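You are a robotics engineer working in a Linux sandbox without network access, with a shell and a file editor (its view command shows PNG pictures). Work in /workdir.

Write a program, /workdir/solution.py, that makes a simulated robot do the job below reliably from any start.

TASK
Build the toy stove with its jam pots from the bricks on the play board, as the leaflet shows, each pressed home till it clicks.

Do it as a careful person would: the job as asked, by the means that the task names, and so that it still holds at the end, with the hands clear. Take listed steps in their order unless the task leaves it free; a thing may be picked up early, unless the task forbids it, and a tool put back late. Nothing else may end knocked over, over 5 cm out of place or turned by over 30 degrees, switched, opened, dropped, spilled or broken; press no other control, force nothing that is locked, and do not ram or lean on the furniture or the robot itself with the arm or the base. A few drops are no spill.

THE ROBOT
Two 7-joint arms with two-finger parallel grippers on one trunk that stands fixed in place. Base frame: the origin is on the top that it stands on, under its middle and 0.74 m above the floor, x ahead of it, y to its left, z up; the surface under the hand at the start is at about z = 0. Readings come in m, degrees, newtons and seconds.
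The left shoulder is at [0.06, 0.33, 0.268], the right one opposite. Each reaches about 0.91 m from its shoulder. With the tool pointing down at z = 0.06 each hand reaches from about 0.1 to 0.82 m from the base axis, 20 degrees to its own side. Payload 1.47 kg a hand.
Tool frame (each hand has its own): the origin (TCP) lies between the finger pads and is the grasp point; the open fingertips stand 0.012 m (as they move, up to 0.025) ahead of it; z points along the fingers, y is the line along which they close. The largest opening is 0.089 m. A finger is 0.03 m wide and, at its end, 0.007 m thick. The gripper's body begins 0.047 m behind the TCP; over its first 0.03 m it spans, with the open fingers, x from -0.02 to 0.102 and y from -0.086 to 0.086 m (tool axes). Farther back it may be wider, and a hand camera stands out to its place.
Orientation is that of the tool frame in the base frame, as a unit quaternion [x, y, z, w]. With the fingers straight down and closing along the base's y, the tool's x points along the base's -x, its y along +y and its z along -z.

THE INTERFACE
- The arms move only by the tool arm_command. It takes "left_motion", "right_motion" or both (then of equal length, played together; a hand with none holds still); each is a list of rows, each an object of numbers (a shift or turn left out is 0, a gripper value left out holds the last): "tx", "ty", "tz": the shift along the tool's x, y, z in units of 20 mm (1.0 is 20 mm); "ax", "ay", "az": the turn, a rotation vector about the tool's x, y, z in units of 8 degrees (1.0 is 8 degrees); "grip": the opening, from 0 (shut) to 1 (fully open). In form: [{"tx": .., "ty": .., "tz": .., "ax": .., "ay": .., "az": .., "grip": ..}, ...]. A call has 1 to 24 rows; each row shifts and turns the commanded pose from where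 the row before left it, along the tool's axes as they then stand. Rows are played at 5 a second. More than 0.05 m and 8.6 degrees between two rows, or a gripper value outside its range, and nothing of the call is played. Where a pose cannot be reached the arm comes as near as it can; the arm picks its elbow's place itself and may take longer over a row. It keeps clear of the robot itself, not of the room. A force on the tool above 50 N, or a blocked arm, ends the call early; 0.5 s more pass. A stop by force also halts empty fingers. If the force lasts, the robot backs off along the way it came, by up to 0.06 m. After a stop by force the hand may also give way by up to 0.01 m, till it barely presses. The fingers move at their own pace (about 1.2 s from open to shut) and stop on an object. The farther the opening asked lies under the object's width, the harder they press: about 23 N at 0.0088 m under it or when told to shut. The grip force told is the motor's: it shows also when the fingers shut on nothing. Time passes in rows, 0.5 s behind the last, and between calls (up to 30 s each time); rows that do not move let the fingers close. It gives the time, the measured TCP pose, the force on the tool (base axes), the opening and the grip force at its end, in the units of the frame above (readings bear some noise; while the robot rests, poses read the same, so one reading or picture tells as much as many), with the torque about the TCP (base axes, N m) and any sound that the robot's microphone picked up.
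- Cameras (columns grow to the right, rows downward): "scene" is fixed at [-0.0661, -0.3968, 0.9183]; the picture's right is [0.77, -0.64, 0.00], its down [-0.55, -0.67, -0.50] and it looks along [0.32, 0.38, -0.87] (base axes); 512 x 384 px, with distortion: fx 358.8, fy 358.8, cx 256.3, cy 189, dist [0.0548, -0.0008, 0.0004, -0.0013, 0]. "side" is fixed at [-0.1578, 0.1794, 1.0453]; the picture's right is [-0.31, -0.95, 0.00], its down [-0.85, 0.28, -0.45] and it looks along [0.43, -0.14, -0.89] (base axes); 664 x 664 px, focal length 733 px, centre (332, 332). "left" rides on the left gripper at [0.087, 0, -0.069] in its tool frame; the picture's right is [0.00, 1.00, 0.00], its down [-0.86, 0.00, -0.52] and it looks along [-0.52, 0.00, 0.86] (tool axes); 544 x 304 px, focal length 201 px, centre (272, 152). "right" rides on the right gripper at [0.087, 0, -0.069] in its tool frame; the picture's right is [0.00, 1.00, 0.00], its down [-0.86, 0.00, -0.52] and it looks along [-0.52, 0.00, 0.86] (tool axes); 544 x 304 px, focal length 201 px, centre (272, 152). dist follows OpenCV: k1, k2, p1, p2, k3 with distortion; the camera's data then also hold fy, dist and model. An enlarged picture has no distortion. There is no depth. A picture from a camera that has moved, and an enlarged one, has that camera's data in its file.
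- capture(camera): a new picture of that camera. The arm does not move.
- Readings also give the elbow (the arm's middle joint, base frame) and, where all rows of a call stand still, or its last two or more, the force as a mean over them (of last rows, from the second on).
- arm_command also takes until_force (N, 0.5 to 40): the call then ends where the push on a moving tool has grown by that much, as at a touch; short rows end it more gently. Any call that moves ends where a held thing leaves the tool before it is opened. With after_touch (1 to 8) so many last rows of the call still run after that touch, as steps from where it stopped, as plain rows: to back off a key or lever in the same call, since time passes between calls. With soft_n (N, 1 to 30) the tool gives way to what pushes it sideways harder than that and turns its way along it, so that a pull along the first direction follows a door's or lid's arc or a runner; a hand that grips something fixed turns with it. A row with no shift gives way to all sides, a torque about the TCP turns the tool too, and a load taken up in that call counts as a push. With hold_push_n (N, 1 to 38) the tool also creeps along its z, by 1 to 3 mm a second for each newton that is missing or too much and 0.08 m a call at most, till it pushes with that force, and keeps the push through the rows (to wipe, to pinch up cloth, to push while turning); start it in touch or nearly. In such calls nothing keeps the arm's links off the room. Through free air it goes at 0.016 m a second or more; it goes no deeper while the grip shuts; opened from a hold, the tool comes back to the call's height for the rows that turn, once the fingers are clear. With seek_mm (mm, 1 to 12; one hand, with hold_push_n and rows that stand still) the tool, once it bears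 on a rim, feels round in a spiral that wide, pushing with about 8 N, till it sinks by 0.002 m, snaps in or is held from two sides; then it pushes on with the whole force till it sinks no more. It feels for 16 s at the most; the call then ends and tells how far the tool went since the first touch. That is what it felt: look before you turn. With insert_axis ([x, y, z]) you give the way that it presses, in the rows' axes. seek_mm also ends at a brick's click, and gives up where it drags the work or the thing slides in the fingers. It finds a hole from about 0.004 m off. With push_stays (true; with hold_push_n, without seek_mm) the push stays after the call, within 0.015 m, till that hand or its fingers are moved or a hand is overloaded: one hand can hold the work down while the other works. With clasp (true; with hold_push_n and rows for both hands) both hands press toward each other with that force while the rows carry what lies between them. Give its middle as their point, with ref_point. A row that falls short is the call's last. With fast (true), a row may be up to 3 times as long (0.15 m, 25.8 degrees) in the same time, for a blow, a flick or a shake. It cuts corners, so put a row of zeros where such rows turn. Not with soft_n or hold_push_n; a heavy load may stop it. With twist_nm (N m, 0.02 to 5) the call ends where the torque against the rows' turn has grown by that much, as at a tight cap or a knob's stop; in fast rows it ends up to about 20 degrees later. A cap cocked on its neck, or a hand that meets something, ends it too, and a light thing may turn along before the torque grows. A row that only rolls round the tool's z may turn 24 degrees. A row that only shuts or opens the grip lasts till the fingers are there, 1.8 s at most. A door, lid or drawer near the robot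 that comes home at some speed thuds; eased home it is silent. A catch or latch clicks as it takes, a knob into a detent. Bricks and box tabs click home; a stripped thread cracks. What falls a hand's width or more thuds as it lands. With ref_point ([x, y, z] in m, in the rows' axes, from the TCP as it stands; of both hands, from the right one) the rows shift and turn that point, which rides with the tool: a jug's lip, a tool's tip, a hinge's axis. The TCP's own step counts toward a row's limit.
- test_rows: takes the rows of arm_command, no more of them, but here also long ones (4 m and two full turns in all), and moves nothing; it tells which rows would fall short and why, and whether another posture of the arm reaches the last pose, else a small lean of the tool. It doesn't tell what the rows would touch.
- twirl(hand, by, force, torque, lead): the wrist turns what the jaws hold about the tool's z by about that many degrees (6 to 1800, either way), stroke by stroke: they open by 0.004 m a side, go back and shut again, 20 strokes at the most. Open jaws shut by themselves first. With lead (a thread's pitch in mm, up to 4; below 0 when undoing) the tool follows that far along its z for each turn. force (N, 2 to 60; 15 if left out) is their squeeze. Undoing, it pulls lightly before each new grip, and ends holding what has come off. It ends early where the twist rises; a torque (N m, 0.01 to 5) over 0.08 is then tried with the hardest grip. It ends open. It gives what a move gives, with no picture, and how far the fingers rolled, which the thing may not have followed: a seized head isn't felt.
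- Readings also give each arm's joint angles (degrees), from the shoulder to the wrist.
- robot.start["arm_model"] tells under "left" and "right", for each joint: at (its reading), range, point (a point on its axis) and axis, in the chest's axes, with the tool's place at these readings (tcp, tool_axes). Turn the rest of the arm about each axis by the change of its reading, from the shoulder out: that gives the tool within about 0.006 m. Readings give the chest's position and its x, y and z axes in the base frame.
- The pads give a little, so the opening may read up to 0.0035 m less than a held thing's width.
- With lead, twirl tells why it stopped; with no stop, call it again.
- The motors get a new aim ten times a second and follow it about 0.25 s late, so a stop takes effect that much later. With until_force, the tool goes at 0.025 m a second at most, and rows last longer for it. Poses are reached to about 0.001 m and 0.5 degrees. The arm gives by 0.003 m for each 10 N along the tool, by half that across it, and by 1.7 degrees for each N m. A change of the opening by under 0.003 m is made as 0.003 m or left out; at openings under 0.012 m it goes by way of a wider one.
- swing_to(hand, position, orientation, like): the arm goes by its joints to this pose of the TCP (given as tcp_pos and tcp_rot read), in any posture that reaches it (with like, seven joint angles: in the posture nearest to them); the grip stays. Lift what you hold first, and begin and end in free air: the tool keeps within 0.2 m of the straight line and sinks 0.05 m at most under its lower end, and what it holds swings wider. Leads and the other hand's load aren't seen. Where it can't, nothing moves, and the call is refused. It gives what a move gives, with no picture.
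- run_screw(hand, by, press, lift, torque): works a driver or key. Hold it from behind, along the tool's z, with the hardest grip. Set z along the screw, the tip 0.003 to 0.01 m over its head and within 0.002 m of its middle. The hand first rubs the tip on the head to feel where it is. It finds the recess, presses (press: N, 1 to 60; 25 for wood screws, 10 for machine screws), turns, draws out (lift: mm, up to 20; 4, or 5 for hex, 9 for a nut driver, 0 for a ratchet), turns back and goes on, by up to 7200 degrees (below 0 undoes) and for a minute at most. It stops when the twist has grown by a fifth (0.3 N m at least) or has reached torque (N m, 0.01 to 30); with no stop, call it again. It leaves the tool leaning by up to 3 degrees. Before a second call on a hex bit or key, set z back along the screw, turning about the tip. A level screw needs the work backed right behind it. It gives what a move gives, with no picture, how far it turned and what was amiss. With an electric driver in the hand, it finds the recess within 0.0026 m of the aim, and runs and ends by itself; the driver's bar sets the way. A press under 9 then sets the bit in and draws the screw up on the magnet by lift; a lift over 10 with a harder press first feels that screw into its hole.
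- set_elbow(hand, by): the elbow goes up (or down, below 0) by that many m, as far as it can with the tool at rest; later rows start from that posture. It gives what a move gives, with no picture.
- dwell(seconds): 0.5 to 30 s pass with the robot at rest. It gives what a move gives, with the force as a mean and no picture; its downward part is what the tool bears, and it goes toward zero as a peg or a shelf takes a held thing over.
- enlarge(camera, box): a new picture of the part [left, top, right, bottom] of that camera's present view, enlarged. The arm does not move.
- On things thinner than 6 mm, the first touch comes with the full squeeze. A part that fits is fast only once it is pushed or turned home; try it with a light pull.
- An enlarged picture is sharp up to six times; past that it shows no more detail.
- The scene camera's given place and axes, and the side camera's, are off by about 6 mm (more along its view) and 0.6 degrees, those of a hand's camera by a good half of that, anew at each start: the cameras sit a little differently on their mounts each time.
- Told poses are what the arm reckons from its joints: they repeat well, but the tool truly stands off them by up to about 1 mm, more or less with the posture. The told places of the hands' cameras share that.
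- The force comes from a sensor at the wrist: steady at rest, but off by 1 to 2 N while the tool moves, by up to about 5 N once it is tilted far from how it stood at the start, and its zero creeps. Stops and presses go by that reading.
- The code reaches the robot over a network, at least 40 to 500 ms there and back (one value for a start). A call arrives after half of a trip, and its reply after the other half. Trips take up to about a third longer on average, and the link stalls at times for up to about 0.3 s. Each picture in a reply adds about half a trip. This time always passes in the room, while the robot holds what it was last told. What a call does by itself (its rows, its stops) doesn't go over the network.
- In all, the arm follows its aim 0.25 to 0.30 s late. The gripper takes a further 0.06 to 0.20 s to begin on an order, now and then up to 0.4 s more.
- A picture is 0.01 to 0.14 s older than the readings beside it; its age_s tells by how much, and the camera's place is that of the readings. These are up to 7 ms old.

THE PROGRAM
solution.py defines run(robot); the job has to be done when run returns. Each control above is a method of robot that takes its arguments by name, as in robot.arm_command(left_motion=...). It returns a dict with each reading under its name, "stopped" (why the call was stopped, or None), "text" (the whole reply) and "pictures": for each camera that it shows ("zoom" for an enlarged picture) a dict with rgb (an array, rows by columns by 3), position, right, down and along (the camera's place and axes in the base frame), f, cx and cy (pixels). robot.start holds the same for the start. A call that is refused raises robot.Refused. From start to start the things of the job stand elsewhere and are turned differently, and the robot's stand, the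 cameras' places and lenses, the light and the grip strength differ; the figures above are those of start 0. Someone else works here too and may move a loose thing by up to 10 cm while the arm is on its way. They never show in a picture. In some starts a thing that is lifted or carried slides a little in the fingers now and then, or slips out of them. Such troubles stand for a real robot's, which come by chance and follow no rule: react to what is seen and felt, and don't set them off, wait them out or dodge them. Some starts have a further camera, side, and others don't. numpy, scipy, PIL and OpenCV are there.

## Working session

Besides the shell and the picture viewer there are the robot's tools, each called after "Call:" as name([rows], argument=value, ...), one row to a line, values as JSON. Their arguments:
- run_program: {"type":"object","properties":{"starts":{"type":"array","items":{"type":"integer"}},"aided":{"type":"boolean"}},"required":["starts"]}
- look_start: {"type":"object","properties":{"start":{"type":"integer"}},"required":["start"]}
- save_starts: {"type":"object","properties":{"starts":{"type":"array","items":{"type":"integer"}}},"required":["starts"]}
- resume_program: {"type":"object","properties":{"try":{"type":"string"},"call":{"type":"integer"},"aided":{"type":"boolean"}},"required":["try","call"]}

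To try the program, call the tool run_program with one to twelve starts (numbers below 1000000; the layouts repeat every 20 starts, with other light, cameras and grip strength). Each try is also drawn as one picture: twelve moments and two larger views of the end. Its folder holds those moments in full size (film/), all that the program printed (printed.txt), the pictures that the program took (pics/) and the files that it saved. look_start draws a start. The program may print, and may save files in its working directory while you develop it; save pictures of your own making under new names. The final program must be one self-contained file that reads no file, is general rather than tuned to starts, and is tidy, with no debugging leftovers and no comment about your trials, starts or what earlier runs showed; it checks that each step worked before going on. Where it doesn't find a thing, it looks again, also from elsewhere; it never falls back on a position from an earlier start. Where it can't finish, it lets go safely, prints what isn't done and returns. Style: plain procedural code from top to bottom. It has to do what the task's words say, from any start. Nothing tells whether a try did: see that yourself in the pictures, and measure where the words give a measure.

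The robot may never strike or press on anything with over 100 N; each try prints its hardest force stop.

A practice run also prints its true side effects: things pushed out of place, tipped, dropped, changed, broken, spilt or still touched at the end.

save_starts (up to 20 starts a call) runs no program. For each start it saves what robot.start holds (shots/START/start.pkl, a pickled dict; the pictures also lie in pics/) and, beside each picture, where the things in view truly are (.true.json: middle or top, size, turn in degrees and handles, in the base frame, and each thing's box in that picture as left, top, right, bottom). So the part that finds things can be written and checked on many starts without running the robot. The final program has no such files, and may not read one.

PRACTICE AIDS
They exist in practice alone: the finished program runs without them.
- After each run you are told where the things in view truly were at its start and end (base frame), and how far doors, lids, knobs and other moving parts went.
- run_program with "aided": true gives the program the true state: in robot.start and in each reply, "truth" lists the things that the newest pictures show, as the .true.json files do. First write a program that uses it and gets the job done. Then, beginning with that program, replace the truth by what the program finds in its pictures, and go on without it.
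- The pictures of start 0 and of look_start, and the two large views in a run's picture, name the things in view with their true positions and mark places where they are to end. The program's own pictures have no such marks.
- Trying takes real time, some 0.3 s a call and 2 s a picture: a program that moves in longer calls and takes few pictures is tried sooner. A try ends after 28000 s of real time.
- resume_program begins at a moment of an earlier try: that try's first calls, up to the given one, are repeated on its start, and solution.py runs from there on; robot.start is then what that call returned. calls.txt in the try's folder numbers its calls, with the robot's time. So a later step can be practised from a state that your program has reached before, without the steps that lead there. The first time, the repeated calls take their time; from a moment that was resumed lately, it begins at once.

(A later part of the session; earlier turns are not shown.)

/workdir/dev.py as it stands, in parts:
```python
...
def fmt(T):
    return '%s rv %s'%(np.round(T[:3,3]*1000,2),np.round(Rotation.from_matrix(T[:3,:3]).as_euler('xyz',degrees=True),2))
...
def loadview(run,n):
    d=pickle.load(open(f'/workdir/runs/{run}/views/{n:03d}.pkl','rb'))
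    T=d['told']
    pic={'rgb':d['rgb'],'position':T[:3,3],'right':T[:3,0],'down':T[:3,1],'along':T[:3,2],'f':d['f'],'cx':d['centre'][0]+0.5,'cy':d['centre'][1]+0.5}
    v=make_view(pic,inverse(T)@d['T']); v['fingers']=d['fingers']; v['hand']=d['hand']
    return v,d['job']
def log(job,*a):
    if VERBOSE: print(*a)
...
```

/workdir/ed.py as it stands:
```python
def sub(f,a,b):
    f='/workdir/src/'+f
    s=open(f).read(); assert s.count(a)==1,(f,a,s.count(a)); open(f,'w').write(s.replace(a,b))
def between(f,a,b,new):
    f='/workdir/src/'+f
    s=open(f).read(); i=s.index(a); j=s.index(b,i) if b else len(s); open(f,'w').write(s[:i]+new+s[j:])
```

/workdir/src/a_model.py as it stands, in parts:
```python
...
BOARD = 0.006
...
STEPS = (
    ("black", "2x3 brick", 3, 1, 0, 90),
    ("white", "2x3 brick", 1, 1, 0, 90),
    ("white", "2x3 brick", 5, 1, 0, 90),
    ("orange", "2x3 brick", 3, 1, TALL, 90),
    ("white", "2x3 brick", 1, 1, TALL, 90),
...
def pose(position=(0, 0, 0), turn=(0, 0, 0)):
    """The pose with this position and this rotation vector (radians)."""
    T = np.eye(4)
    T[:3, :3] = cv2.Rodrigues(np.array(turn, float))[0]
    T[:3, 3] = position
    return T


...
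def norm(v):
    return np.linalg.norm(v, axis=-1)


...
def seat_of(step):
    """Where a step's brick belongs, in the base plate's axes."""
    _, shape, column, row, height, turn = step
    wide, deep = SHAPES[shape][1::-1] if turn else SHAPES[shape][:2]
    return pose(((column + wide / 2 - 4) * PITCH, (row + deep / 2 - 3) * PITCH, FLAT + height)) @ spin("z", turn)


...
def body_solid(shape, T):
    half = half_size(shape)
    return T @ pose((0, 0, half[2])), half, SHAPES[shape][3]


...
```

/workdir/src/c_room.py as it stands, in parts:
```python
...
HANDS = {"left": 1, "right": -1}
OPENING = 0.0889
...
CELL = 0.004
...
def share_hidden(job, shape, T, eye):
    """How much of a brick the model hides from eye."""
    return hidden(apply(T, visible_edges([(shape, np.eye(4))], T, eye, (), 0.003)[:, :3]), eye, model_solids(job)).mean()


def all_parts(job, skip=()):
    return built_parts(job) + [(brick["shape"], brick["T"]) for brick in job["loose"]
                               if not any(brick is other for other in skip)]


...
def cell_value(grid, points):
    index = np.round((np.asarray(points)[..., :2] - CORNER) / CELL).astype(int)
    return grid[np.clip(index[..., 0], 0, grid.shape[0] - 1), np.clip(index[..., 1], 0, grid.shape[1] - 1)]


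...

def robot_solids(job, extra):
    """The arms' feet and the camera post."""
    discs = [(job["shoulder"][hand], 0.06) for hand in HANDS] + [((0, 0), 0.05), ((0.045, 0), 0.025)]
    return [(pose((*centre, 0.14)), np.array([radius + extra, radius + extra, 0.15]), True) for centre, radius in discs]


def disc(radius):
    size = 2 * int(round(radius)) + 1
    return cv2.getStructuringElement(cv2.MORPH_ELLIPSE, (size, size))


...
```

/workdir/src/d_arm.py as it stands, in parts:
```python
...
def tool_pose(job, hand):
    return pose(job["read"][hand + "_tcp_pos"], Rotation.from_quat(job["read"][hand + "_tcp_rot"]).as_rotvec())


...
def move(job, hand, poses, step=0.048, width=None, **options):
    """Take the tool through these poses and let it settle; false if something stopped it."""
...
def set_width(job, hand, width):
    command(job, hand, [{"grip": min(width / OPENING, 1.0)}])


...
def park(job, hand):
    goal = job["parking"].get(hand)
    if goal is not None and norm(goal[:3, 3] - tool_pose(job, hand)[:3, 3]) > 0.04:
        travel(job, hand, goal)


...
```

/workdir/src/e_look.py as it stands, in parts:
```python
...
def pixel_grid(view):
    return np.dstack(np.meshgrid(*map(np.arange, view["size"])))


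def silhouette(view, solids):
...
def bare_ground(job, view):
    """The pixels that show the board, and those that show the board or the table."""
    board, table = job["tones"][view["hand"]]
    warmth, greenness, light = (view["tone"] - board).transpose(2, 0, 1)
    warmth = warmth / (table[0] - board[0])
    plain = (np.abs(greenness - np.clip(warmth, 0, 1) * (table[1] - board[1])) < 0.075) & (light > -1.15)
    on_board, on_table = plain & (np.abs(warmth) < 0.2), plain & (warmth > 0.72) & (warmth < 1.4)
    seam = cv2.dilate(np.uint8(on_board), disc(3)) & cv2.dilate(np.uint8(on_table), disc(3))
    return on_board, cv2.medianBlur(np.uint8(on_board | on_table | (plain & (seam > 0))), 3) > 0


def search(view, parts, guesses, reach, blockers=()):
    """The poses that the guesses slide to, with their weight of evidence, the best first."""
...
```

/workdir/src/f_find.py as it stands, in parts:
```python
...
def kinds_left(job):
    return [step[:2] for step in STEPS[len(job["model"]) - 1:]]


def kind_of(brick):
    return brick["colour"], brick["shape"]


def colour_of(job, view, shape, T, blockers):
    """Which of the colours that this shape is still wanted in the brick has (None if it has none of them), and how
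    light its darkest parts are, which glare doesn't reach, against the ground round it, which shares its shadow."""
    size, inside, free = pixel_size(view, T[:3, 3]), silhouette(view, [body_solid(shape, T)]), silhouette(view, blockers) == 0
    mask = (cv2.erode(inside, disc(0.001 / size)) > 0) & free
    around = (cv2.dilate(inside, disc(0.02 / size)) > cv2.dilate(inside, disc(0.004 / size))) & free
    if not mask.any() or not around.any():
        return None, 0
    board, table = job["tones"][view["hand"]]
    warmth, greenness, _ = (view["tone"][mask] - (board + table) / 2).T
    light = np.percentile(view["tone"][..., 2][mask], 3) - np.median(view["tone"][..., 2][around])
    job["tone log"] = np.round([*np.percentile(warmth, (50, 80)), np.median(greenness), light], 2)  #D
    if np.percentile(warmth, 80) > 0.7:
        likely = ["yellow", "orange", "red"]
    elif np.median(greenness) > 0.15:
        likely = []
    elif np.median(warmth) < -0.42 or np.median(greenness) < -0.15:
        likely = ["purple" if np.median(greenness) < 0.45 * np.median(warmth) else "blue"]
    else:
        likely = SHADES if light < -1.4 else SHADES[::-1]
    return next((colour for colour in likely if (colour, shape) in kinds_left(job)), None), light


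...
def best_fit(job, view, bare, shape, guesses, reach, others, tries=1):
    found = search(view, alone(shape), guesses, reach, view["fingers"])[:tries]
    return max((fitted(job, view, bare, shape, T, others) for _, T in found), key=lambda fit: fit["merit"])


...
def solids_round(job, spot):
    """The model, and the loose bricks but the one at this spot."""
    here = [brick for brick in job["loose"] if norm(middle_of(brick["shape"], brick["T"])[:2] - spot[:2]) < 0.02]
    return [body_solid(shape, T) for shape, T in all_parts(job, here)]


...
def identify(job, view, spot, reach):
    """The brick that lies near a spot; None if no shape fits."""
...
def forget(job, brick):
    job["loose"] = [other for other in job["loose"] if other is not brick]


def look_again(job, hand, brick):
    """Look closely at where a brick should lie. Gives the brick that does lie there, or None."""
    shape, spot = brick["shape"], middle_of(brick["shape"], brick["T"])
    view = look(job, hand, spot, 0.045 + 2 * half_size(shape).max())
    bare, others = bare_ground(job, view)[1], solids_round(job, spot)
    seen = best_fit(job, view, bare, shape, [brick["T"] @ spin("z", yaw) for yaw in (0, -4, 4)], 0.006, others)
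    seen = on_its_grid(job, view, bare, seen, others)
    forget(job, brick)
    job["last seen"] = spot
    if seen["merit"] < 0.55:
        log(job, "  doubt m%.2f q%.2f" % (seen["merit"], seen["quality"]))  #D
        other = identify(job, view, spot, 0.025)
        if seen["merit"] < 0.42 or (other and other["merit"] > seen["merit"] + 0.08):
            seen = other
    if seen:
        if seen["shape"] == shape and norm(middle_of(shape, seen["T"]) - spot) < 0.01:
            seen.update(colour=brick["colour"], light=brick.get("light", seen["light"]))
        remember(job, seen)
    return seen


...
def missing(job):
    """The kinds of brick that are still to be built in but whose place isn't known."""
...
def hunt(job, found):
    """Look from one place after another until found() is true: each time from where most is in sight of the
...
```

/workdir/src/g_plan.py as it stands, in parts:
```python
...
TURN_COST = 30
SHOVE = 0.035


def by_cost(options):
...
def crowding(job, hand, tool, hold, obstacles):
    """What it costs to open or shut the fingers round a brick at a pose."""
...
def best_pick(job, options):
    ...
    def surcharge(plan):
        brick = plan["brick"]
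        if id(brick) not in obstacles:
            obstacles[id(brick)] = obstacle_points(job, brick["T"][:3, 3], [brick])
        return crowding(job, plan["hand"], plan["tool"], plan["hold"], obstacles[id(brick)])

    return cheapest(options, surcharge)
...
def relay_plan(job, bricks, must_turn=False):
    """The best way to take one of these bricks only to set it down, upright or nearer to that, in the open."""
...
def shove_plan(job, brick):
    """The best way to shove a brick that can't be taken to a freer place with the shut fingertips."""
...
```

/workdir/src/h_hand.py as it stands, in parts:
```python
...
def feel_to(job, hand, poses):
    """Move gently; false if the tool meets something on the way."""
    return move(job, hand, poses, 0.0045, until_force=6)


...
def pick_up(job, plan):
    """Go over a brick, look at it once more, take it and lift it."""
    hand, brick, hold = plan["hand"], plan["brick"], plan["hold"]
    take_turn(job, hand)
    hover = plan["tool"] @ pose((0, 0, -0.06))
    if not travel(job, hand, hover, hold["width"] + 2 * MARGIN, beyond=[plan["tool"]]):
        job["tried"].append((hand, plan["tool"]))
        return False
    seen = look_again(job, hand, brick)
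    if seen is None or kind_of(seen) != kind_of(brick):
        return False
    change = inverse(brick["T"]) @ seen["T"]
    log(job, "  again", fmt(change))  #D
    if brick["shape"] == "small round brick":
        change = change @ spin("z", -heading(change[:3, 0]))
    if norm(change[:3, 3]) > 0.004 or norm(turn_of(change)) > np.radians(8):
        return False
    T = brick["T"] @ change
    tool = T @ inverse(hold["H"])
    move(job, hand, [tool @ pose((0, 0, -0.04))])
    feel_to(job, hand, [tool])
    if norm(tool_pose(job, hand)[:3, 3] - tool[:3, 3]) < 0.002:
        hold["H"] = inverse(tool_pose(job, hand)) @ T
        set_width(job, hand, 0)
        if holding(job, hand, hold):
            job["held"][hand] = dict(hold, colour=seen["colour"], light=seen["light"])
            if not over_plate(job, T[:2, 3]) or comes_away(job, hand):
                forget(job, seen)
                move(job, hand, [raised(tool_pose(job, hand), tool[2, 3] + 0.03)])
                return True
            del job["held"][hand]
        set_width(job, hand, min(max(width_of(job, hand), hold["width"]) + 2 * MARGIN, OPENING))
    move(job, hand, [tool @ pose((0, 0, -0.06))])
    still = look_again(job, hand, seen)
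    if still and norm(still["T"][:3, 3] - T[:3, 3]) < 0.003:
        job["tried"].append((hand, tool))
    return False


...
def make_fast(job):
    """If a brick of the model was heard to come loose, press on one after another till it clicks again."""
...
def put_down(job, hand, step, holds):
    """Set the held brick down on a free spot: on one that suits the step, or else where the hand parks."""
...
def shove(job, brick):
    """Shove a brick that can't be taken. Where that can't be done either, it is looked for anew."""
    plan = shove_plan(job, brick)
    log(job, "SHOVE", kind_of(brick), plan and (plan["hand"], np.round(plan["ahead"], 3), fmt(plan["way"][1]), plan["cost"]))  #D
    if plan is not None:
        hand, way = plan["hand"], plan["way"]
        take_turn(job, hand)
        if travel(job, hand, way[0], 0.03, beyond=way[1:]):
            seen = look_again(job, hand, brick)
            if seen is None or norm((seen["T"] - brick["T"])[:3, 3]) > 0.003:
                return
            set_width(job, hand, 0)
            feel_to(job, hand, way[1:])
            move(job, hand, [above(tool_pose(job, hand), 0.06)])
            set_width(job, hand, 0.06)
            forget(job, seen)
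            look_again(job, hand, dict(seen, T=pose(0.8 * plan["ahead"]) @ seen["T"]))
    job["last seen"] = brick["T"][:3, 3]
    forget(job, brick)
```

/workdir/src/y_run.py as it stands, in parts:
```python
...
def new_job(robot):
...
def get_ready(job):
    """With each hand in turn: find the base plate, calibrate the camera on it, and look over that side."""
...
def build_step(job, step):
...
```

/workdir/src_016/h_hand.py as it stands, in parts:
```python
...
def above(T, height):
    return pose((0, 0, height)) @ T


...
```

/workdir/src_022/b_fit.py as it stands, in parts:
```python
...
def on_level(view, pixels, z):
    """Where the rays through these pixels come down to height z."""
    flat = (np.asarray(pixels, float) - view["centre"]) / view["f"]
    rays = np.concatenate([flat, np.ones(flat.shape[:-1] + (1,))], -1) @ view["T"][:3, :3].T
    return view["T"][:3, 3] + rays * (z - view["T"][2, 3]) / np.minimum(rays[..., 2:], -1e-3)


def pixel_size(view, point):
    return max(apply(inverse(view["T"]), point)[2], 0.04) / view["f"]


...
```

```bash
cd /workdir && cat src/y_run.py src/z_dev.py; cat build.sh exp.sh ed.py
```

```text
# ---------------------------------------------------------------- the job


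def new_job(robot):
    start = robot.start
    job = {"robot": robot, "read": start, "model": [("base plate", np.eye(4))], "loose": [], "tones": {}, "held": {},
           "plate": spin("z", -90), "centre": np.array([0.28, 0.0]), "board": np.zeros(CELLS.shape[:2], bool),
           "slant of seen": np.full(CELLS.shape[:2], np.inf), "slant of bare": np.full(CELLS.shape[:2], np.inf),
           "shoulder height": start["chest position"][2], "shoulder": {}, "roll sense": {}, "mount": {}, "lens": {}, "correction": {}, "parking": {},
           "cleared": np.zeros(CELLS.shape[:2], bool), "clicks": 0, "given up": 0, "busy": None, "tried": [], "last seen": None}
    for hand in HANDS:
        arm, view = start["arm_model"][hand], make_view(start["pictures"][hand])
        job["shoulder"][hand] = np.add(arm["point"][0], start["chest position"])[:2]
        job["roll sense"][hand] = -np.sign(np.dot(arm["axis"][6], arm["tool_axes"][2]))
        job["mount"][hand] = inverse(tool_pose(job, hand)) @ view["T"]
        job["lens"][hand] = {key: view[key] for key in ("f", "centre", "size")}
        job["correction"][hand] = np.eye(4)
    update_room(job)
    return job


def stand_aside(job, hand):
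    side = HANDS[hand]
    goal = parking_pose(job, hand, side * (PARKED + max(side * job["centre"][1], 0)))
    return arrived(job, hand, goal) or sweep(job, hand, goal)


def get_ready(job):
    """With each hand in turn: find the base plate, calibrate the camera on it, and look over that side."""
    for hand, side in HANDS.items():
        for shift, yaw in ((0.03, 90), (-0.08, 0), (0.15, 90), (0.03, 0), (-0.2, 90)):
            stand_aside(job, other_hand(hand))
            place = np.array([0.29, job["centre"][1] + side * shift, LOOKOUT])
            sweep(job, hand, downward(pushed_out(job, hand, place), side * yaw), OPENING)
            if spot_plate(job, hand):
                job["centre"] = job["plate"][:2, 3]
                stand_aside(job, other_hand(hand))
                if calibrate(job, hand):
                    break
        else:
            return False
        for distance in (0.03, 0.25, 0.5):
            place = np.array([0.31, job["centre"][1] + side * distance, LOOKOUT])
            if sweep(job, hand, downward(pushed_out(job, hand, place), side * 90)):
                glance(job, hand)
        job["busy"] = hand
    for hand, side in HANDS.items():
        job["parking"][hand] = in_the_open(job, hand, parking_pose(job, hand, job["centre"][1] + side * PARKED))
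    return True


def bricks_for(job, step):
    return [brick for brick in job["loose"] if kind_of(brick) == step[:2]]


def in_the_way(job, step, bricks):
    """The other loose bricks that lie close to these or to the step's seat."""
    places = [brick["T"][:2, 3] for brick in bricks] + [(job["plate"] @ seat_of(step))[:2, 3]]
    return [brick for brick in job["loose"] if kind_of(brick) != step[:2] and norm(places - brick["T"][:2, 3]).min() < 0.08]


def choose_plan(job, step, holds, first):
    """Take a brick straight to its seat; failing that move it to a better place, or move what hinders it."""
    bricks = bricks_for(job, step)
    plan = direct_plan(job, step, bricks, holds)
    if holds and (plan is None or (first and plan["cost"] > 7.5)):
        relay = relay_plan(job, bricks)
        if plan is None or (relay and relay["cost"] + plan["seating cost"] - 2 < plan["cost"]):
            plan = relay
    return plan or relay_plan(job, in_the_way(job, step, bricks))


def build_step(job, step):
    job["tried"] = []
    for attempt in range(14):
        if len(missing(job)) > job["given up"]:
            job["cleared"][:] = False
            hunt(job, lambda: len(missing(job)) <= job["given up"])
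        if not bricks_for(job, step):
            job["cleared"][:] = False
            job["loose"] = [brick for brick in job["loose"] if brick["shape"] != step[1]]
            if not hunt(job, lambda: bricks_for(job, step)):
                return False
        job["given up"] = len(missing(job))
        holds = seat_holds(job, step, bricks_for(job, step))
        plan = choose_plan(job, step, holds, attempt == 0)
        if plan is None:
            log(job, "no plan")  #D
            job["tried"], seat = [], job["plate"] @ seat_of(step)
            shove(job, min(bricks_for(job, step) if holds else job["loose"], key=lambda brick: norm((brick["T"] - seat)[:3, 3])))
            continue
        hand = plan["hand"]
        log(job, "plan", hand, "direct" if plan["placing"] is not None else "RELAY", plan["brick"]["colour"], "cost %.2f" % plan["cost"], "tool", fmt(plan["tool"]), "H", fmt(plan["hold"]["H"]))  #D
        if not pick_up(job, plan):
            if norm((plan["brick"]["T"] - job["plate"] @ seat_of(step))[:3, 3]) < 0.006 and press_home(job, hand, step):
                return True
            continue
        if plan["placing"] is not None and fit_on(job, hand, step, plan["placing"]):
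            return True
        if hand in job["held"]:
            put_down(job, hand, step, holds)
        if hand in job["held"]:
            log(job, "LOST")  #D
            job["last seen"] = tool_pose(job, hand)[:3, 3]
            del job["held"][hand]
            move(job, hand, [raised(tool_pose(job, hand), 0.15)])
    return False


def run(robot):
    job = new_job(robot)
    if get_ready(job):
        hunt(job, lambda: not missing(job))
        job["given up"] = len(missing(job))
        log(job, "MISSING", missing(job), len(job["loose"]))  #D
        pickle.dump({k: v for k, v in job.items() if k != "robot"}, open("job.pkl", "wb"))  #D
        for step in STEPS[:DEV_STEPS]:
            log(job, "STEP", len(job["model"]), step)  #D
            pickle.dump({k: v for k, v in job.items() if k != "robot"}, open("job%02d.pkl" % len(job["model"]), "wb"))  #D
            if not build_step(job, step):
                break
            job["model"].append((step[1], seat_of(step)))
            make_fast(job)
    for hand in HANDS:
        park(job, hand)
    for colour, shape, *_ in STEPS[len(job["model"]) - 1:DEV_STEPS]:
        print("Not built in:", colour, shape)


import re, pickle, time, os  #D
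np.set_printoptions(suppress=True, linewidth=200)  #D
def fmt(T): return '%s %s' % (np.round(T[:3, 3] * 1000, 1), np.round(Rotation.from_matrix(T[:3, :3]).as_euler('xyz', degrees=True), 1))  #D
def log(job, *a):  #D
    with open('log.txt', 'a') as f: print('%6.1f' % job['read']['t'], *a, file=f)  #D
def trace(job, h, n, options):  #D
    r = job['read']; std = ('t:', 'left_', 'right_', 'chest')  #D
    extra = [l[:130] for l in r['text'].split('\n') if not l.startswith(std) and 'joints allow' not in l]  #D
    y, lean = yaw_and_lean(tool_pose(job, h))  #D
    log(job, '    >', h[0], n, options or '', np.round(np.array(r[h + '_tcp_pos']) * 1000, 1), 'yaw %.1f lean %.1f' % (y, np.degrees(norm(lean))), 'F', r[h + '_contact_force'], 'w %.1f %.0f' % (r[h + '_gripper_width'] * 1000, r[h + '_grasp_force']), np.round(r[h + '_joint angles']).astype(int), *extra)  #D
def keep(job, view):  #D
    job['pictures'] = job.get('pictures', 0) + 1  #D
    os.makedirs('views', exist_ok=True)  #D
    data = {k: view[k] for k in ('T', 'told', 'f', 'centre', 'fingers', 'hand')}; data['rgb'] = np.uint8(view['rgb'])  #D
    data['job'] = {k: job[k] for k in ('plate', 'model', 'loose', 'tones', 'shoulder', 'correction', 'read') if k in job}  #D
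    pickle.dump(data, open('views/%03d.pkl' % job['pictures'], 'wb'))  #D
    log(job, '    picture', job['pictures'], view['hand'], 'zoom %.1f' % (view['f'] / 201))  #D
DEV_STEPS = 16  #D
_run = run  #D
def run(robot):  #D
    import traceback  #D
    try: _run(robot)  #D
    except Exception: open('log.txt', 'a').write(traceback.format_exc()); print('CRASH')  #D
DEV_DROPS = []  #D
_rng, _dropped, _reach_seat = np.random.default_rng(5), [], reach_seat  #D
def reach_seat(job, hand, step, placing):  #D
    n = STEPS.index(step) + 1  #D
    if _dropped.count(n) < DEV_DROPS.count(n):  #D
        hold = job["held"][hand]  #D
        goal = seating_pose(job["plate"] @ seat_of(step), hold, placing)  #D
        for _ in range(5):  #D
            way = _rng.uniform(0, 6.28); far = _rng.uniform(0, 0.05); lean = _rng.uniform(0, 0.5); a = _rng.uniform(0, 6.28)  #D
            at = np.array([goal[0, 3] + far * np.cos(way), goal[1, 3] + far * np.sin(way), model_top(job) + _rng.uniform(0.055, 0.1)])  #D
            at = pose(at, (lean * np.cos(a), lean * np.sin(a), 0)) @ pose(turn=turn_of(goal))  #D
            if strain(job, hand, at) < 3 and travel(job, hand, at, load=hold):  #D
                _dropped.append(n); log(job, "DROP at", fmt(at))  #D
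                set_width(job, hand, hold["width"] + 0.02); command(job, hand, [{}] * 3); set_width(job, hand, 0)  #D
                return False  #D
    return _reach_seat(job, hand, step, placing)  #D
DEV_MISS = {}  #D
_missed, _press_on = [], press_on  #D
def press_on(job, hand, step, placing, seat):  #D
    n = STEPS.index(step) + 1  #D
    if n in DEV_MISS and n not in _missed:  #D
        _missed.append(n); way = _rng.uniform(0, 6.28); d = DEV_MISS[n] * 0.001 * np.array([np.cos(way), np.sin(way), 0])  #D
        if d @ away_from_neighbours(job, step) < 0: d = -d  #D
        seat = seat @ pose(d); log(job, "MISS by", np.round(d * 1000, 1))  #D
    return _press_on(job, hand, step, placing, seat)  #D
#!/bin/bash
# build.sh [final] : src/*.py -> solution.py (final: without the lines marked #D)
cd /workdir
if [ "$1" = final ]; then cat $(ls src/*.py | grep -v z_dev) | grep -v '#D$' > solution.py; else cat src/*.py > solution.py; fi
python3 -m py_compile solution.py && wc -l solution.py
#!/bin/bash
# usage: exp.sh body.py  -> solution.py = sources + body (body defines run)
cat src/*.py "$1" > solution.py
def sub(f,a,b):
    f='/workdir/src/'+f
    s=open(f).read(); assert s.count(a)==1,(f,a,s.count(a)); open(f,'w').write(s.replace(a,b))
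def between(f,a,b,new):
    f='/workdir/src/'+f
    s=open(f).read(); i=s.index(a); j=s.index(b,i) if b else len(s); open(f,'w').write(s[:i]+new+s[j:])
```

```bash
cd /workdir && cat t6.py dev.py; ls runs; cat e4.py
```

```text
from dev import *
ims=[]
for n in (158,184,220):
    v,job=loadview('027_start24',n)
    ob,bare=bare_ground(job,v)
    ims+= [bgr(v), np.uint8(np.dstack([ob*255,bare*255,bare*0]))]
    print(n,job['tones'][v['hand']])
    if n==158:
        h,w=bare.shape; print(np.round(v['tone'][h//2-30:h//2+30:10,w//2-10],2))
grid(ims,2)
import json,glob,numpy as np,cv2,time,sys,re
for _f in sorted(glob.glob('/workdir/src/*.py')): exec(compile(open(_f).read(),_f,'exec'))
def loadpic(f):
    p=json.load(open(f[:-4]+'.json')); p={k:(np.array(v) if isinstance(v,list) else v) for k,v in p.items()}
    p['rgb']=cv2.imread(f)[...,::-1].copy(); return p
def draw(view,parts,T,blockers=(),k=2,img=None,col=(0,255,255)):
    if img is None: img=cv2.resize(np.clip(view['rgb']*1.4,0,255).astype('u1')[...,::-1],None,fx=k,fy=k,interpolation=cv2.INTER_CUBIC)
    rows=visible_edges(parts,T,view['T'][:3,3],blockers,max(0.0008,2*pixel_size(view,T[:3,3])))
    px,_=project_edges(view,rows,T)
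    for p in ((px+0.5)*k-0.5): cv2.circle(img,(int(round(p[0])),int(round(p[1]))),0 if k<2 else 1,col,-1)
    return img
def grid(ims,cols,out='/workdir/v/a.png'):
    h=max(i.shape[0] for i in ims); w=max(i.shape[1] for i in ims)
    W=np.zeros((h*((len(ims)+cols-1)//cols),w*cols,3),'u1')
    for n,i in enumerate(ims): W[h*(n//cols):h*(n//cols)+i.shape[0],w*(n%cols):w*(n%cols)+i.shape[1]]=i
    cv2.imwrite(out,W)
def fmt(T):
    return '%s rv %s'%(np.round(T[:3,3]*1000,2),np.round(Rotation.from_matrix(T[:3,:3]).as_euler('xyz',degrees=True),2))
np.set_printoptions(suppress=True,linewidth=200)
import pickle
def loadview(run,n):
    d=pickle.load(open(f'/workdir/runs/{run}/views/{n:03d}.pkl','rb'))
    T=d['told']
    pic={'rgb':d['rgb'],'position':T[:3,3],'right':T[:3,0],'down':T[:3,1],'along':T[:3,2],'f':d['f'],'cx':d['centre'][0]+0.5,'cy':d['centre'][1]+0.5}
    v=make_view(pic,inverse(T)@d['T']); v['fingers']=d['fingers']; v['hand']=d['hand']
    return v,d['job']
def log(job,*a):
    if VERBOSE: print(*a)
VERBOSE=True
def bgr(v,g=1.3): return np.clip(v['rgb']*g,0,255).astype('u1')[...,::-1].copy()
def heat(x,a,b): return cv2.applyColorMap(np.clip((x-a)/(b-a)*255,0,255).astype('u1'),cv2.COLORMAP_TURBO)
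002_start2
003_start2
004_start1
005_start1
006_start1
007_start2
007_start7
008_start13
008_start18
009_start11
009_start13
009_start18
009_start8
010_start0
011_start11
011_start12
011_start13
011_start14
011_start15
011_start16
011_start19
011_start3
011_start6
011_start7
011_start8
011_start9
012_start0
013_start1
013_start8
014_start8
015_start8
016_start20
016_start21
016_start31
017_start20
018_start20
019_start0
020_start20
021_start20
022_start22
022_start23
022_start24
023_start23
024_start24
025_start24
026_start24
027_start24

def _run(robot):
    global DEV_DROPS
    job = pickle.load(open("/workdir/runs/024_start24/job12.pkl", "rb")); job.update(robot=robot, read=robot.start, busy="right")
    job["shoulder height"] = 0.268; update_room(job)
    job["loose"] = [b for b in job["loose"] if kind_of(b) != ("red", "round plate")]
    job["last seen"] = np.array([0.222, 0.119, 0.17])
    DEV_DROPS = [13, 14, 14, 15, 16, 16]
    for hand in HANDS: lift_elbow(job, hand)
    for step in STEPS[11:]:
        log(job, "STEP", len(job["model"]), step)
        pickle.dump({k: v for k, v in job.items() if k != "robot"}, open("job%02d.pkl" % len(job["model"]), "wb"))
        if not build_step(job, step):
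            print("FAILED", step); break
        job["model"].append((step[1], seat_of(step)))
        make_fast(job)
    for hand in HANDS:
        park(job, hand)
```

```bash
cd /workdir && ls runs/027_start24 | head -30; grep -n -B1 -A3 -E "picture (158|184|220) " runs/027_start24/log.txt | cut -c1-260
```

```text
calls.txt
film
film.png
job12.pkl
job13.pkl
log.txt
pics
printed.txt
solution.py
views
40-1140.2   gone? ('yellow', '1x2 brick')
41:1140.2     picture 158 left zoom 5.5
42-1140.2   doubt m-0.64 q0.87
43-1140.2   identify [350. 218.  16.] | 1x2 brick m0.25 q0.75 h0.48 o0.04 t17 | small round brick m0.12 q0.60 h0.42 o0.03 t23 | small round brick m0.06 q0.59 h0.44 o0.08 t0
44-1140.2     picture 159 left zoom 4.1
--
178-1344.4     picture 183 left zoom 1.0
179:1344.4     picture 184 left zoom 5.2
180-1344.4   identify [ 35. -65.  14.] | round brick m0.38 q0.61 h0.00 o0.19 t90 | round brick m0.37 q0.61 h0.00 o0.20 t90 | round brick m-0.13 q0.27 h0.00 o0.61 t21
181-1344.4     picture 185 left zoom 2.3
182-1344.4   on model [310. 123.  22.] s 0.133 | round brick m-1.47 q0.49 h0.00 o0.88 [308.9 101.5  14.1] [ 97.4 -54.5  80.8]
--
320-1629.4     picture 219 right zoom 1.0
321:1629.4     picture 220 right zoom 3.7
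322-1629.4   identify [ 56. -51.  14.] | round brick m0.27 q0.59 h0.00 o0.35 t90 | round brick m0.25 q0.57 h0.00 o0.35 t90 | round brick m-0.10 q0.31 h0.01 o0.55 t10
323-1629.4     picture 221 right zoom 2.0
324-1629.4   on model [217.  98.  13.] s 0.203 | round brick m-1.49 q0.57 h1.00 o0.15 [221.9  74.9  15.4] [ 62.8 -62.6 -65. ]
```

```bash
cd /workdir && python3 - <<'E'
from ed import *
# a: shove
sub('h_hand.py','''            seen = look_again(job, hand, brick)
            if seen is None or norm((seen["T"] - brick["T"])[:3, 3]) > 0.003:
                return
            set_width(job, hand, 0)
            feel_to(job, hand, way[1:])
            move(job, hand, [above(tool_pose(job, hand), 0.06)])
            set_width(job, hand, 0.06)
            forget(job, seen)
            look_again(job, hand, dict(seen, T=pose(0.8 * plan["ahead"]) @ seen["T"]))
''','''            set_width(job, hand, 0)
            feel_to(job, hand, way[1:])
            move(job, hand, [above(tool_pose(job, hand), 0.06)])
            set_width(job, hand, OPENING)
''')
sub('h_hand.py','''    """Shove a brick that can't be taken. Where that can't be done either, it is looked for anew."""''','''    """Shove a brick that can't be taken, if that can be done. Either way it is then looked for anew."""''')
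# b: pick_up
sub('h_hand.py','''    if seen is None or kind_of(seen) != kind_of(brick):
        return False
''','''    if seen is None or kind_of(seen) != kind_of(brick):
        job["tried"].append((hand, plan["tool"]))
        return False
''')
sub('g_plan.py','''        return crowding(job, plan["hand"], plan["tool"], plan["hold"], obstacles[id(brick)])
''','''        cost = crowding(job, plan["hand"], plan["tool"], plan["hold"], obstacles[id(brick)])
        if cost < np.inf and norm(brick["T"][:2, 3] - job["plate"][:2, 3]) < 0.12:
            eye = (plan["tool"] @ pose((0, 0, -APPROACH)) @ job["mount"][plan["hand"]])[:3, 3]
            cost += 12 * max(share_hidden(job, brick["shape"], brick["T"], eye) - 0.1, 0)
        return cost
''')
sub('g_plan.py','''SHOVE = 0.035
''','''SHOVE = 0.035
APPROACH = 0.06
''')
sub('h_hand.py','''    hover = plan["tool"] @ pose((0, 0, -0.06))''','''    hover = plan["tool"] @ pose((0, 0, -APPROACH))''')
sub('h_hand.py','''    move(job, hand, [tool @ pose((0, 0, -0.06))])
    still''','''    move(job, hand, [tool @ pose((0, 0, -APPROACH))])
    still''')
# c: glare
sub('e_look.py','''    """The pixels that show the board, and those that show the board or the table."""''','''    """The pixels that show the board, and those that show the board or, beyond it, the table."""''')
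sub('e_look.py','''    seam = cv2.dilate(np.uint8(on_board)''','''    on_table &= cell_value(cv2.erode(job["floor"], disc(0.02 / CELL)), on_level(view, pixel_grid(view), BOARD)) == 0
    seam = cv2.dilate(np.uint8(on_board)''')
sub('f_find.py','''    if seen["merit"] < 0.55:
        log(job, "  doubt''','''    if seen["merit"] < 0.55 and seen["quality"] < 0.8:
        log(job, "  doubt''')
# d: robot's feet
sub('c_room.py','''def robot_solids(job, extra):
    """The arms' feet and the camera post."""
    discs = [(job["shoulder"][hand], 0.06) for hand in HANDS] + [((0, 0), 0.05), ((0.045, 0), 0.025)]
    return [(pose((*centre, 0.14)), np.array([radius + extra, radius + extra, 0.15]), True) for centre, radius in discs]
''','''def robot_solids(job, extra, height=0.29):
    """The arms' feet and the camera post."""
    discs = [(job["shoulder"][hand], 0.06) for hand in HANDS] + [((0, 0), 0.05), ((0.045, 0), 0.025)]
    return [(pose((*centre, height / 2 - 0.005)), np.array([radius + extra, radius + extra, height / 2 + 0.005]), True)
            for centre, radius in discs]
''')
sub('f_find.py','''    """The model, and the loose bricks but the one at this spot."""''','''    """The robot's feet, the model, and the loose bricks but the one at this spot."""''')
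sub('f_find.py','''    return [body_solid(shape, T) for shape, T in all_parts(job, here)]''','''    return robot_solids(job, 0.006, 0.04) + [body_solid(shape, T) for shape, T in all_parts(job, here)]''')
E
cat > t6.py <<'E'
from dev import *
J=pickle.load(open('runs/027_start24/job13.pkl','rb'))
ims=[]
for n,spot in ((158,(0.35,0.218,0.016)),(184,(0.035,-0.065,0.014)),(220,(0.056,-0.051,0.014))):
    v,job=loadview('027_start24',n)
    job=dict(J,**job); job['last seen']=np.array(spot)
    t=time.time(); ob,bare=bare_ground(job,v); print(time.time()-t)
    f=identify(job,v,np.array(spot),0.025)
    print(f and (f['colour'],f['shape'],fmt(f['T']),f['merit']))
    if f and n>160:
        job['loose']=job['loose']+[f]; job['tried']=[]
        t=time.time(); p=relay_plan(job,[f]); print('relay',p and (p['hand'],fmt(p['tool']),p['cost']),time.time()-t)
        t=time.time(); p=shove_plan(job,f); print('shove',p and (p['hand'],p['ahead'],p['cost']),time.time()-t)
E
python3 t6.py
```

```text
0.02266526222229004
  identify [350. 218.  16.] | 1x2 brick m0.43 q0.65 h0.00 o0.03 t18 | small round brick m0.41 q0.59 h0.00 o0.08 t0 | small round brick m0.34 q0.60 h0.00 o0.03 t23
('yellow', '1x2 brick', '[350.62 209.93  -1.9 ] rv [-17.34  -4.92  -9.47]', np.float64(0.43406227182329304))
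0.016348600387573242
  identify [ 35. -65.  14.] | round brick m0.51 q0.61 h0.00 o0.19 t90 | round brick m0.51 q0.61 h0.00 o0.20 t90 | round brick m-0.01 q0.24 h0.00 o0.62 t14
('blue', 'round brick', '[ 42.26 -57.89  15.78] rv [ 92.39 -84.85 165.01]', np.float64(0.5109777775123583))
relay None 0.5357210636138916
shove None 41.64112043380737
0.01343536376953125
  identify [ 56. -51.  14.] | round brick m0.08 q0.30 h0.00 o0.56 t10 | round brick m0.05 q0.30 h0.00 o0.60 t87 | round brick m0.05 q0.27 h0.00 o0.56 t0
None
```

```bash
cd /workdir && cat > t6.py <<'E'
from dev import *
J=pickle.load(open('runs/027_start24/job13.pkl','rb'))
v,job=loadview('027_start24',158)
job=dict(J,**job)
b=[b for b in job['loose'] if b['colour']=='yellow'][0]
bare=bare_ground(job,v)[1]
f=best_fit(job,v,bare,b['shape'],[b['T']],0.006,[])
print(f['tone'],f['merit'],f['quality'],f['holes'])
inside=silhouette(v,[body_solid(b['shape'],f['T'])]); mask=cv2.erode(inside,disc(0.001/pixel_size(v,f['T'][:3,3])))>0
board,table=job['tones']['left']; print(board,table)
w,g,l=(v['tone'][mask]-(board+table)/2).T
print(np.percentile(w,(5,20,50,80,90,95,99)),np.percentile(g,(5,20,50,80,90,95,99)))
E
python3 t6.py; grep -h "found" runs/02[2-4]*/log.txt runs/01[56]*/log.txt | grep -E "white|grey|black" | sed 's/.*found //' | awk '{print $1,$2,$3}' | head -0; python3 - <<'E'
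import glob,re,numpy as np,collections
d=collections.defaultdict(list)
for f in glob.glob('/workdir/runs/0[12]*/log.txt'):
    for l in open(f):
        m=re.search(r'found (\w+) .* m [\d.]+ \[(.*)\]$',l)
        if m:
            x=[float(v) for v in m.group(2).split()]
            if len(x)==4: d[m.group(1)].append(x)
for k,x in d.items():
    x=np.array(x); print(k,len(x),'w80',np.percentile(x[:,1],(0,5,50,95,100)).round(2),'w50',np.percentile(x[:,0],(0,5,50,95,100)).round(2),'g',np.percentile(x[:,2],(0,5,50,95,100)).round(2))
E
```

```text
[ 0.44  0.67  0.02 -0.78] -0.14392322935381363 0.8695476531960683 0.0
[-0.12669921  0.05233884  4.663158  ] [0.414757   0.09550905 4.8010263 ]
[0.26570704 0.32891278 0.44073486 0.66512704 1.06355016 1.42677248 1.93540527] [-0.03401411  0.00004618  0.01947248  0.07524283  0.21370451  0.3394214   0.53552241]
white 191 w80 [-0.1  -0.02  0.02  0.17  0.27] w50 [-0.15 -0.05 -0.01  0.08  0.25] g [-0.04 -0.03 -0.02 -0.02  0.05]
orange 23 w80 [0.97 1.3  1.8  2.2  2.26] w50 [0.78 1.05 1.52 1.95 1.96] g [-0.14 -0.13  0.    0.18  0.2 ]
blue 42 w80 [-1.22 -1.16 -0.82 -0.41 -0.31] w50 [-1.42 -1.38 -1.14 -0.72 -0.5 ] g [-0.19 -0.17 -0.12 -0.08 -0.08]
yellow 22 w80 [0.76 1.38 2.16 3.07 3.13] w50 [0.54 1.12 1.62 2.79 2.83] g [0.03 0.25 0.42 1.01 1.04]
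grey 78 w80 [-0.15 -0.09  0.01  0.09  0.11] w50 [-0.24 -0.1  -0.03  0.02  0.05] g [-0.05 -0.05 -0.04 -0.02 -0.02]
black 68 w80 [-0.08 -0.05  0.04  0.35  0.42] w50 [-0.19 -0.15 -0.03  0.09  0.18] g [-0.06 -0.05 -0.03 -0.    0.  ]
red 79 w80 [0.96 1.13 1.4  1.65 1.74] w50 [0.65 0.82 1.25 1.4  1.58] g [-0.7  -0.66 -0.57 -0.43 -0.37]
purple 28 w80 [-0.45 -0.44 -0.25  0.01  0.02] w50 [-0.49 -0.48 -0.38 -0.22 -0.2 ] g [-0.64 -0.61 -0.51 -0.35 -0.31]
```

```bash
cd /workdir && python3 - <<'E'
from ed import *
sub('f_find.py','np.percentile(warmth, 80) > 0.7','np.percentile(warmth, 80) > 0.56')
between('y_run.py','def run(robot):',None,'''def build(job):
    if not get_ready(job):
        print("The base plate was not found.")
        return
    hunt(job, lambda: not missing(job))
    job["given up"] = len(missing(job))
    log(job, "MISSING", missing(job), len(job["loose"]))  #D
    pickle.dump({k: v for k, v in job.items() if k != "robot"}, open("job.pkl", "wb"))  #D
    for step in STEPS:
        log(job, "STEP", len(job["model"]), step)  #D
        pickle.dump({k: v for k, v in job.items() if k != "robot"}, open("job%02d.pkl" % len(job["model"]), "wb"))  #D
        if not build_step(job, step):
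            return
        job["model"].append((step[1], seat_of(step)))
        make_fast(job)


def run(robot):
    job = new_job(robot)
    try:
        build(job)
    except robot.Refused as refusal:
        print("The robot refused a call:", refusal)
    for hand in list(job["held"]):
        put_down(job, hand, STEPS[len(job["model"]) - 1], ())
    for hand in HANDS:
        park(job, hand)
    for colour, shape in kinds_left(job):
        print("Not built in:", colour, shape)
''')
sub('z_dev.py','DEV_STEPS = 16  #D\n','')
E
./build.sh
```

```text
2222 solution.py
```

Call:
run_program(starts=[38])

```text
start 38: the program ran to its end; ended at 1199 s after 623 calls; force stops 0; side effects: none; picture: runs/028_start38/film.png
truly, at the start (base frame, m): green base plate middle [0.278, -0.141, 0.011], turned -88.0 degrees; black two-by-three brick middle [0.106, 0.194, 0.012], turned -84.0 degrees; white two-by-three brick middle [0.224, 0.045, 0.018], turned -20.0 degrees; white two-by-three brick middle [0.615, 0.183, 0.012], turned 106.0 degrees; orange two-by-three brick middle [0.428, -0.372, 0.018], turned 177.0 degrees; white two-by-three brick middle [0.446, -0.221, 0.018], turned 77.0 degrees; white two-by-three brick middle [0.312, 0.173, 0.018], turned 72.0 degrees; dark grey three-by-three building plate middle [0.431, -0.452, 0.011], turned 111.0 degrees; dark grey three-by-three building plate middle [0.164, -0.527, 0.005], turned 29.0 degrees; white one-by-six brick middle [0.187, -0.353, 0.016], turned -11.0 degrees; purple round brick middle [0.154, -0.225, 0.012], turned -34.0 degrees; blue round brick middle [0.111, 0.001, 0.012], turned -99.0 degrees; red round plate middle [0.3, -0.323, 0.011], turned -97.0 degrees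; blue round brick middle [0.467, -0.001, 0.018], turned 36.0 degrees; yellow one-by-two brick middle [0.148, -0.079, 0.012], turned 114.0 degrees; black round plate middle [0.243, -0.445, 0.011], turned 173.0 degrees
truly, at the end (base frame, m): green base plate middle [0.274, -0.141, 0.011], turned -90.0 degrees; black two-by-three brick middle [0.266, -0.141, 0.024], turned 0.0 degrees; white two-by-three brick middle [0.266, -0.109, 0.043], turned 0.0 degrees; white two-by-three brick middle [0.266, -0.173, 0.043], turned 0.0 degrees; orange two-by-three brick middle [0.266, -0.141, 0.043], turned 0.0 degrees; white two-by-three brick middle [0.266, -0.109, 0.024], turned -180.0 degrees; white two-by-three brick middle [0.266, -0.173, 0.024], turned 0.0 degrees; dark grey three-by-three building plate middle [0.266, -0.117, 0.056], turned -90.0 degrees; dark grey three-by-three building plate middle [0.266, -0.165, 0.056], turned -90.0 degrees; white one-by-six brick middle [0.282, -0.141, 0.069], turned -90.0 degrees; purple round brick middle [0.258, -0.109, 0.069], turned 90.0 degrees; blue round brick middle [0.258, -0.173, 0.088], turned 90.0 degrees; red round plate middle [0.258, -0.109, 0.082], turned -90.0 degrees; blue round brick middle [0.258, -0.173, 0.069], turned 0.0 degrees; yellow one-by-two brick middle [0.282, -0.141, 0.088], turned 90.0 degrees; black round plate middle [0.258, -0.173, 0.101], turned -90.0 degrees
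```

```bash
cd /workdir; cat runs/028_start38/printed.txt; python3 rep.py runs/028_start38 2>&1 | cut -c1-250; grep -E "elbow|lifted" runs/028_start38/log.txt | awk '{print}' | grep room | sed 's/.*room //' | sort -n | head -5
```

```text
Traceback (most recent call last):
  File "/workdir/rep.py", line 3, in <module>
    L=open(f'runs/{run}/log.txt').read().split('\n'); print('==',run); line=''
      ~~~~^^^^^^^^^^^^^^^^^^^^^^^
FileNotFoundError: [Errno 2] No such file or directory: 'runs/runs/028_start38/log.txt'
-0.004
0.018
0.020
0.030
0.035
```

View /workdir/runs/028_start38/film.png

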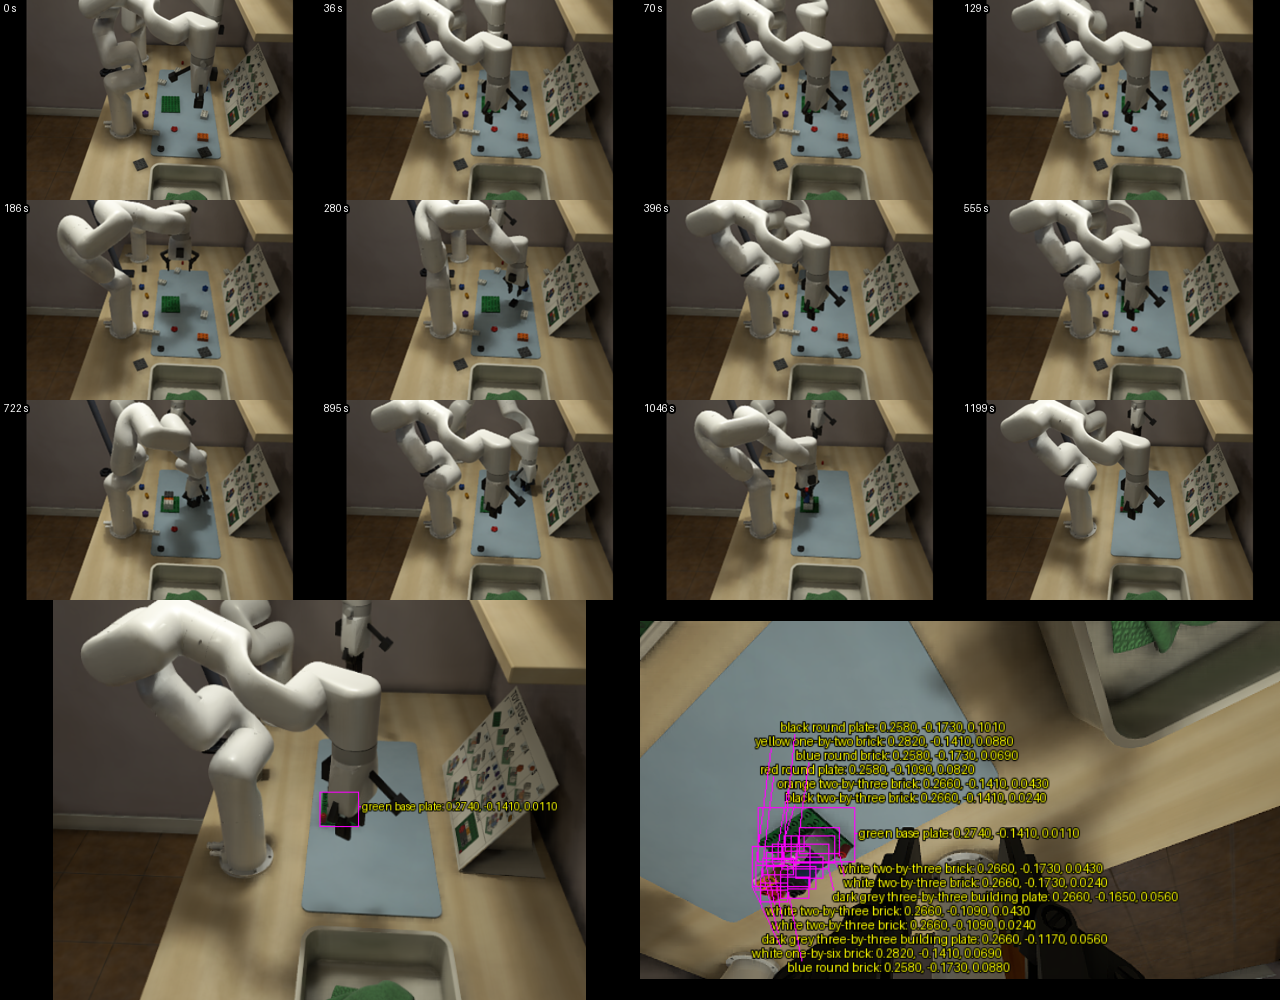

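```bash
cd /workdir && python3 rep.py 028_start38 2>&1 | cut -c1-250; grep -n -B3 -A3 "room -0.004" runs/028_start38/log.txt | cut -c1-220; cp -r src src_028
```

```text
== 028_start38
 204.7 MISSING [] 16
204.7  1 black 2x3 brick: [l R 5.3] doubt [r d 2.2] e0.4 click@18 p-0.1(q.68)
314.3  2 white 2x3 brick: [r d 2.1] e0.5 click@18 p0.3(q.85)
354.1  3 white 2x3 brick: [l d 2.7] doubt [l d 2.5] doubt e0.3 click@22 p0.3(q.71)
484.6  4 orange 2x3 brick: [r d 2.2] e0.2 click@18 p0.(q.77)
531.7  5 white 2x3 brick: [l d 2.8] e0.4 click@18 p-0.1(q.78)
577.7  6 white 2x3 brick: [l d 3.5] e0.3 click@13 p-0.3(q.71)
620.7  7 grey 3x3 plate: [r d 4.5] e0.3 click@26 p-0.4(q.75)
673.5  8 grey 3x3 plate: [r d 6.7] NOWAY [r d 6.7] NOWAY [r R 7.6] [r d 4.5] e0.5 click@26 p0.(q.78)
757.1  9 white 1x6 brick: [r R 5.0] [r d 2.0] e0.4 click@18 p-0.(q.83)
827.4 10 purple round bri: [l d 4.6] short short NOWAY [l d 5.0] short short NOWAY [l d 5.1] NOWAY [l d 5.7] e0.2 click@13 p-0.2(q.58)
881.6 11 blue round bri: [l d 2.8] e0.7 click@13 p0.1(q.66)
924.9 12 red round pla: [r d 5.0] e0.9 click@13 p-0.3(q.68)
971.5 13 blue round bri: [l R 4.4] [r d 2.1] e0.2 click@13 p-0.1(q.71)
1051.3 14 yellow 1x2 brick: [r d 4.6] e0.3 click@13 p0.(q.86)
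1087.6 15 black round pla: [r d 4.0] e0.2 click@26 p-0.2(q.76)
1137.6 16 red small rou: [l d 3.7] e0.1 click@22 p0.1(q.76)
114- 117.2     elbow [-0.013  0.403  0.547] off 0.040 room 0.018
115- 118.5     lifted [-0.013  0.402  0.547] off 0.040 [ 38. -30. -14. 140.  -7.  69. -66.]
116- 120.1     > l 3  [353.5 287.  250.8] yaw 87.2 lean 0.3 F [0.4, -0.1, -0.4] w 88.8 0 [ 33 -39 -20 145 -13  72 -72]
117: 120.1     elbow [-0.051  0.425  0.527] off 0.079 room -0.004
118- 121.5     lifted [-0.059  0.395  0.533] off 0.047 [ 24. -37. -13. 145.  -8.  71. -77.]
119- 123.1     > l 3  [309.2 358.3 249.8] yaw 90.2 lean 0.2 F [0.2, -0.1, -0.3] w 88.8 0 [ 17 -49 -18 151 -14  78 -82]
120- 123.1     elbow [-0.116  0.401  0.498] off 0.092 room 0.020
```

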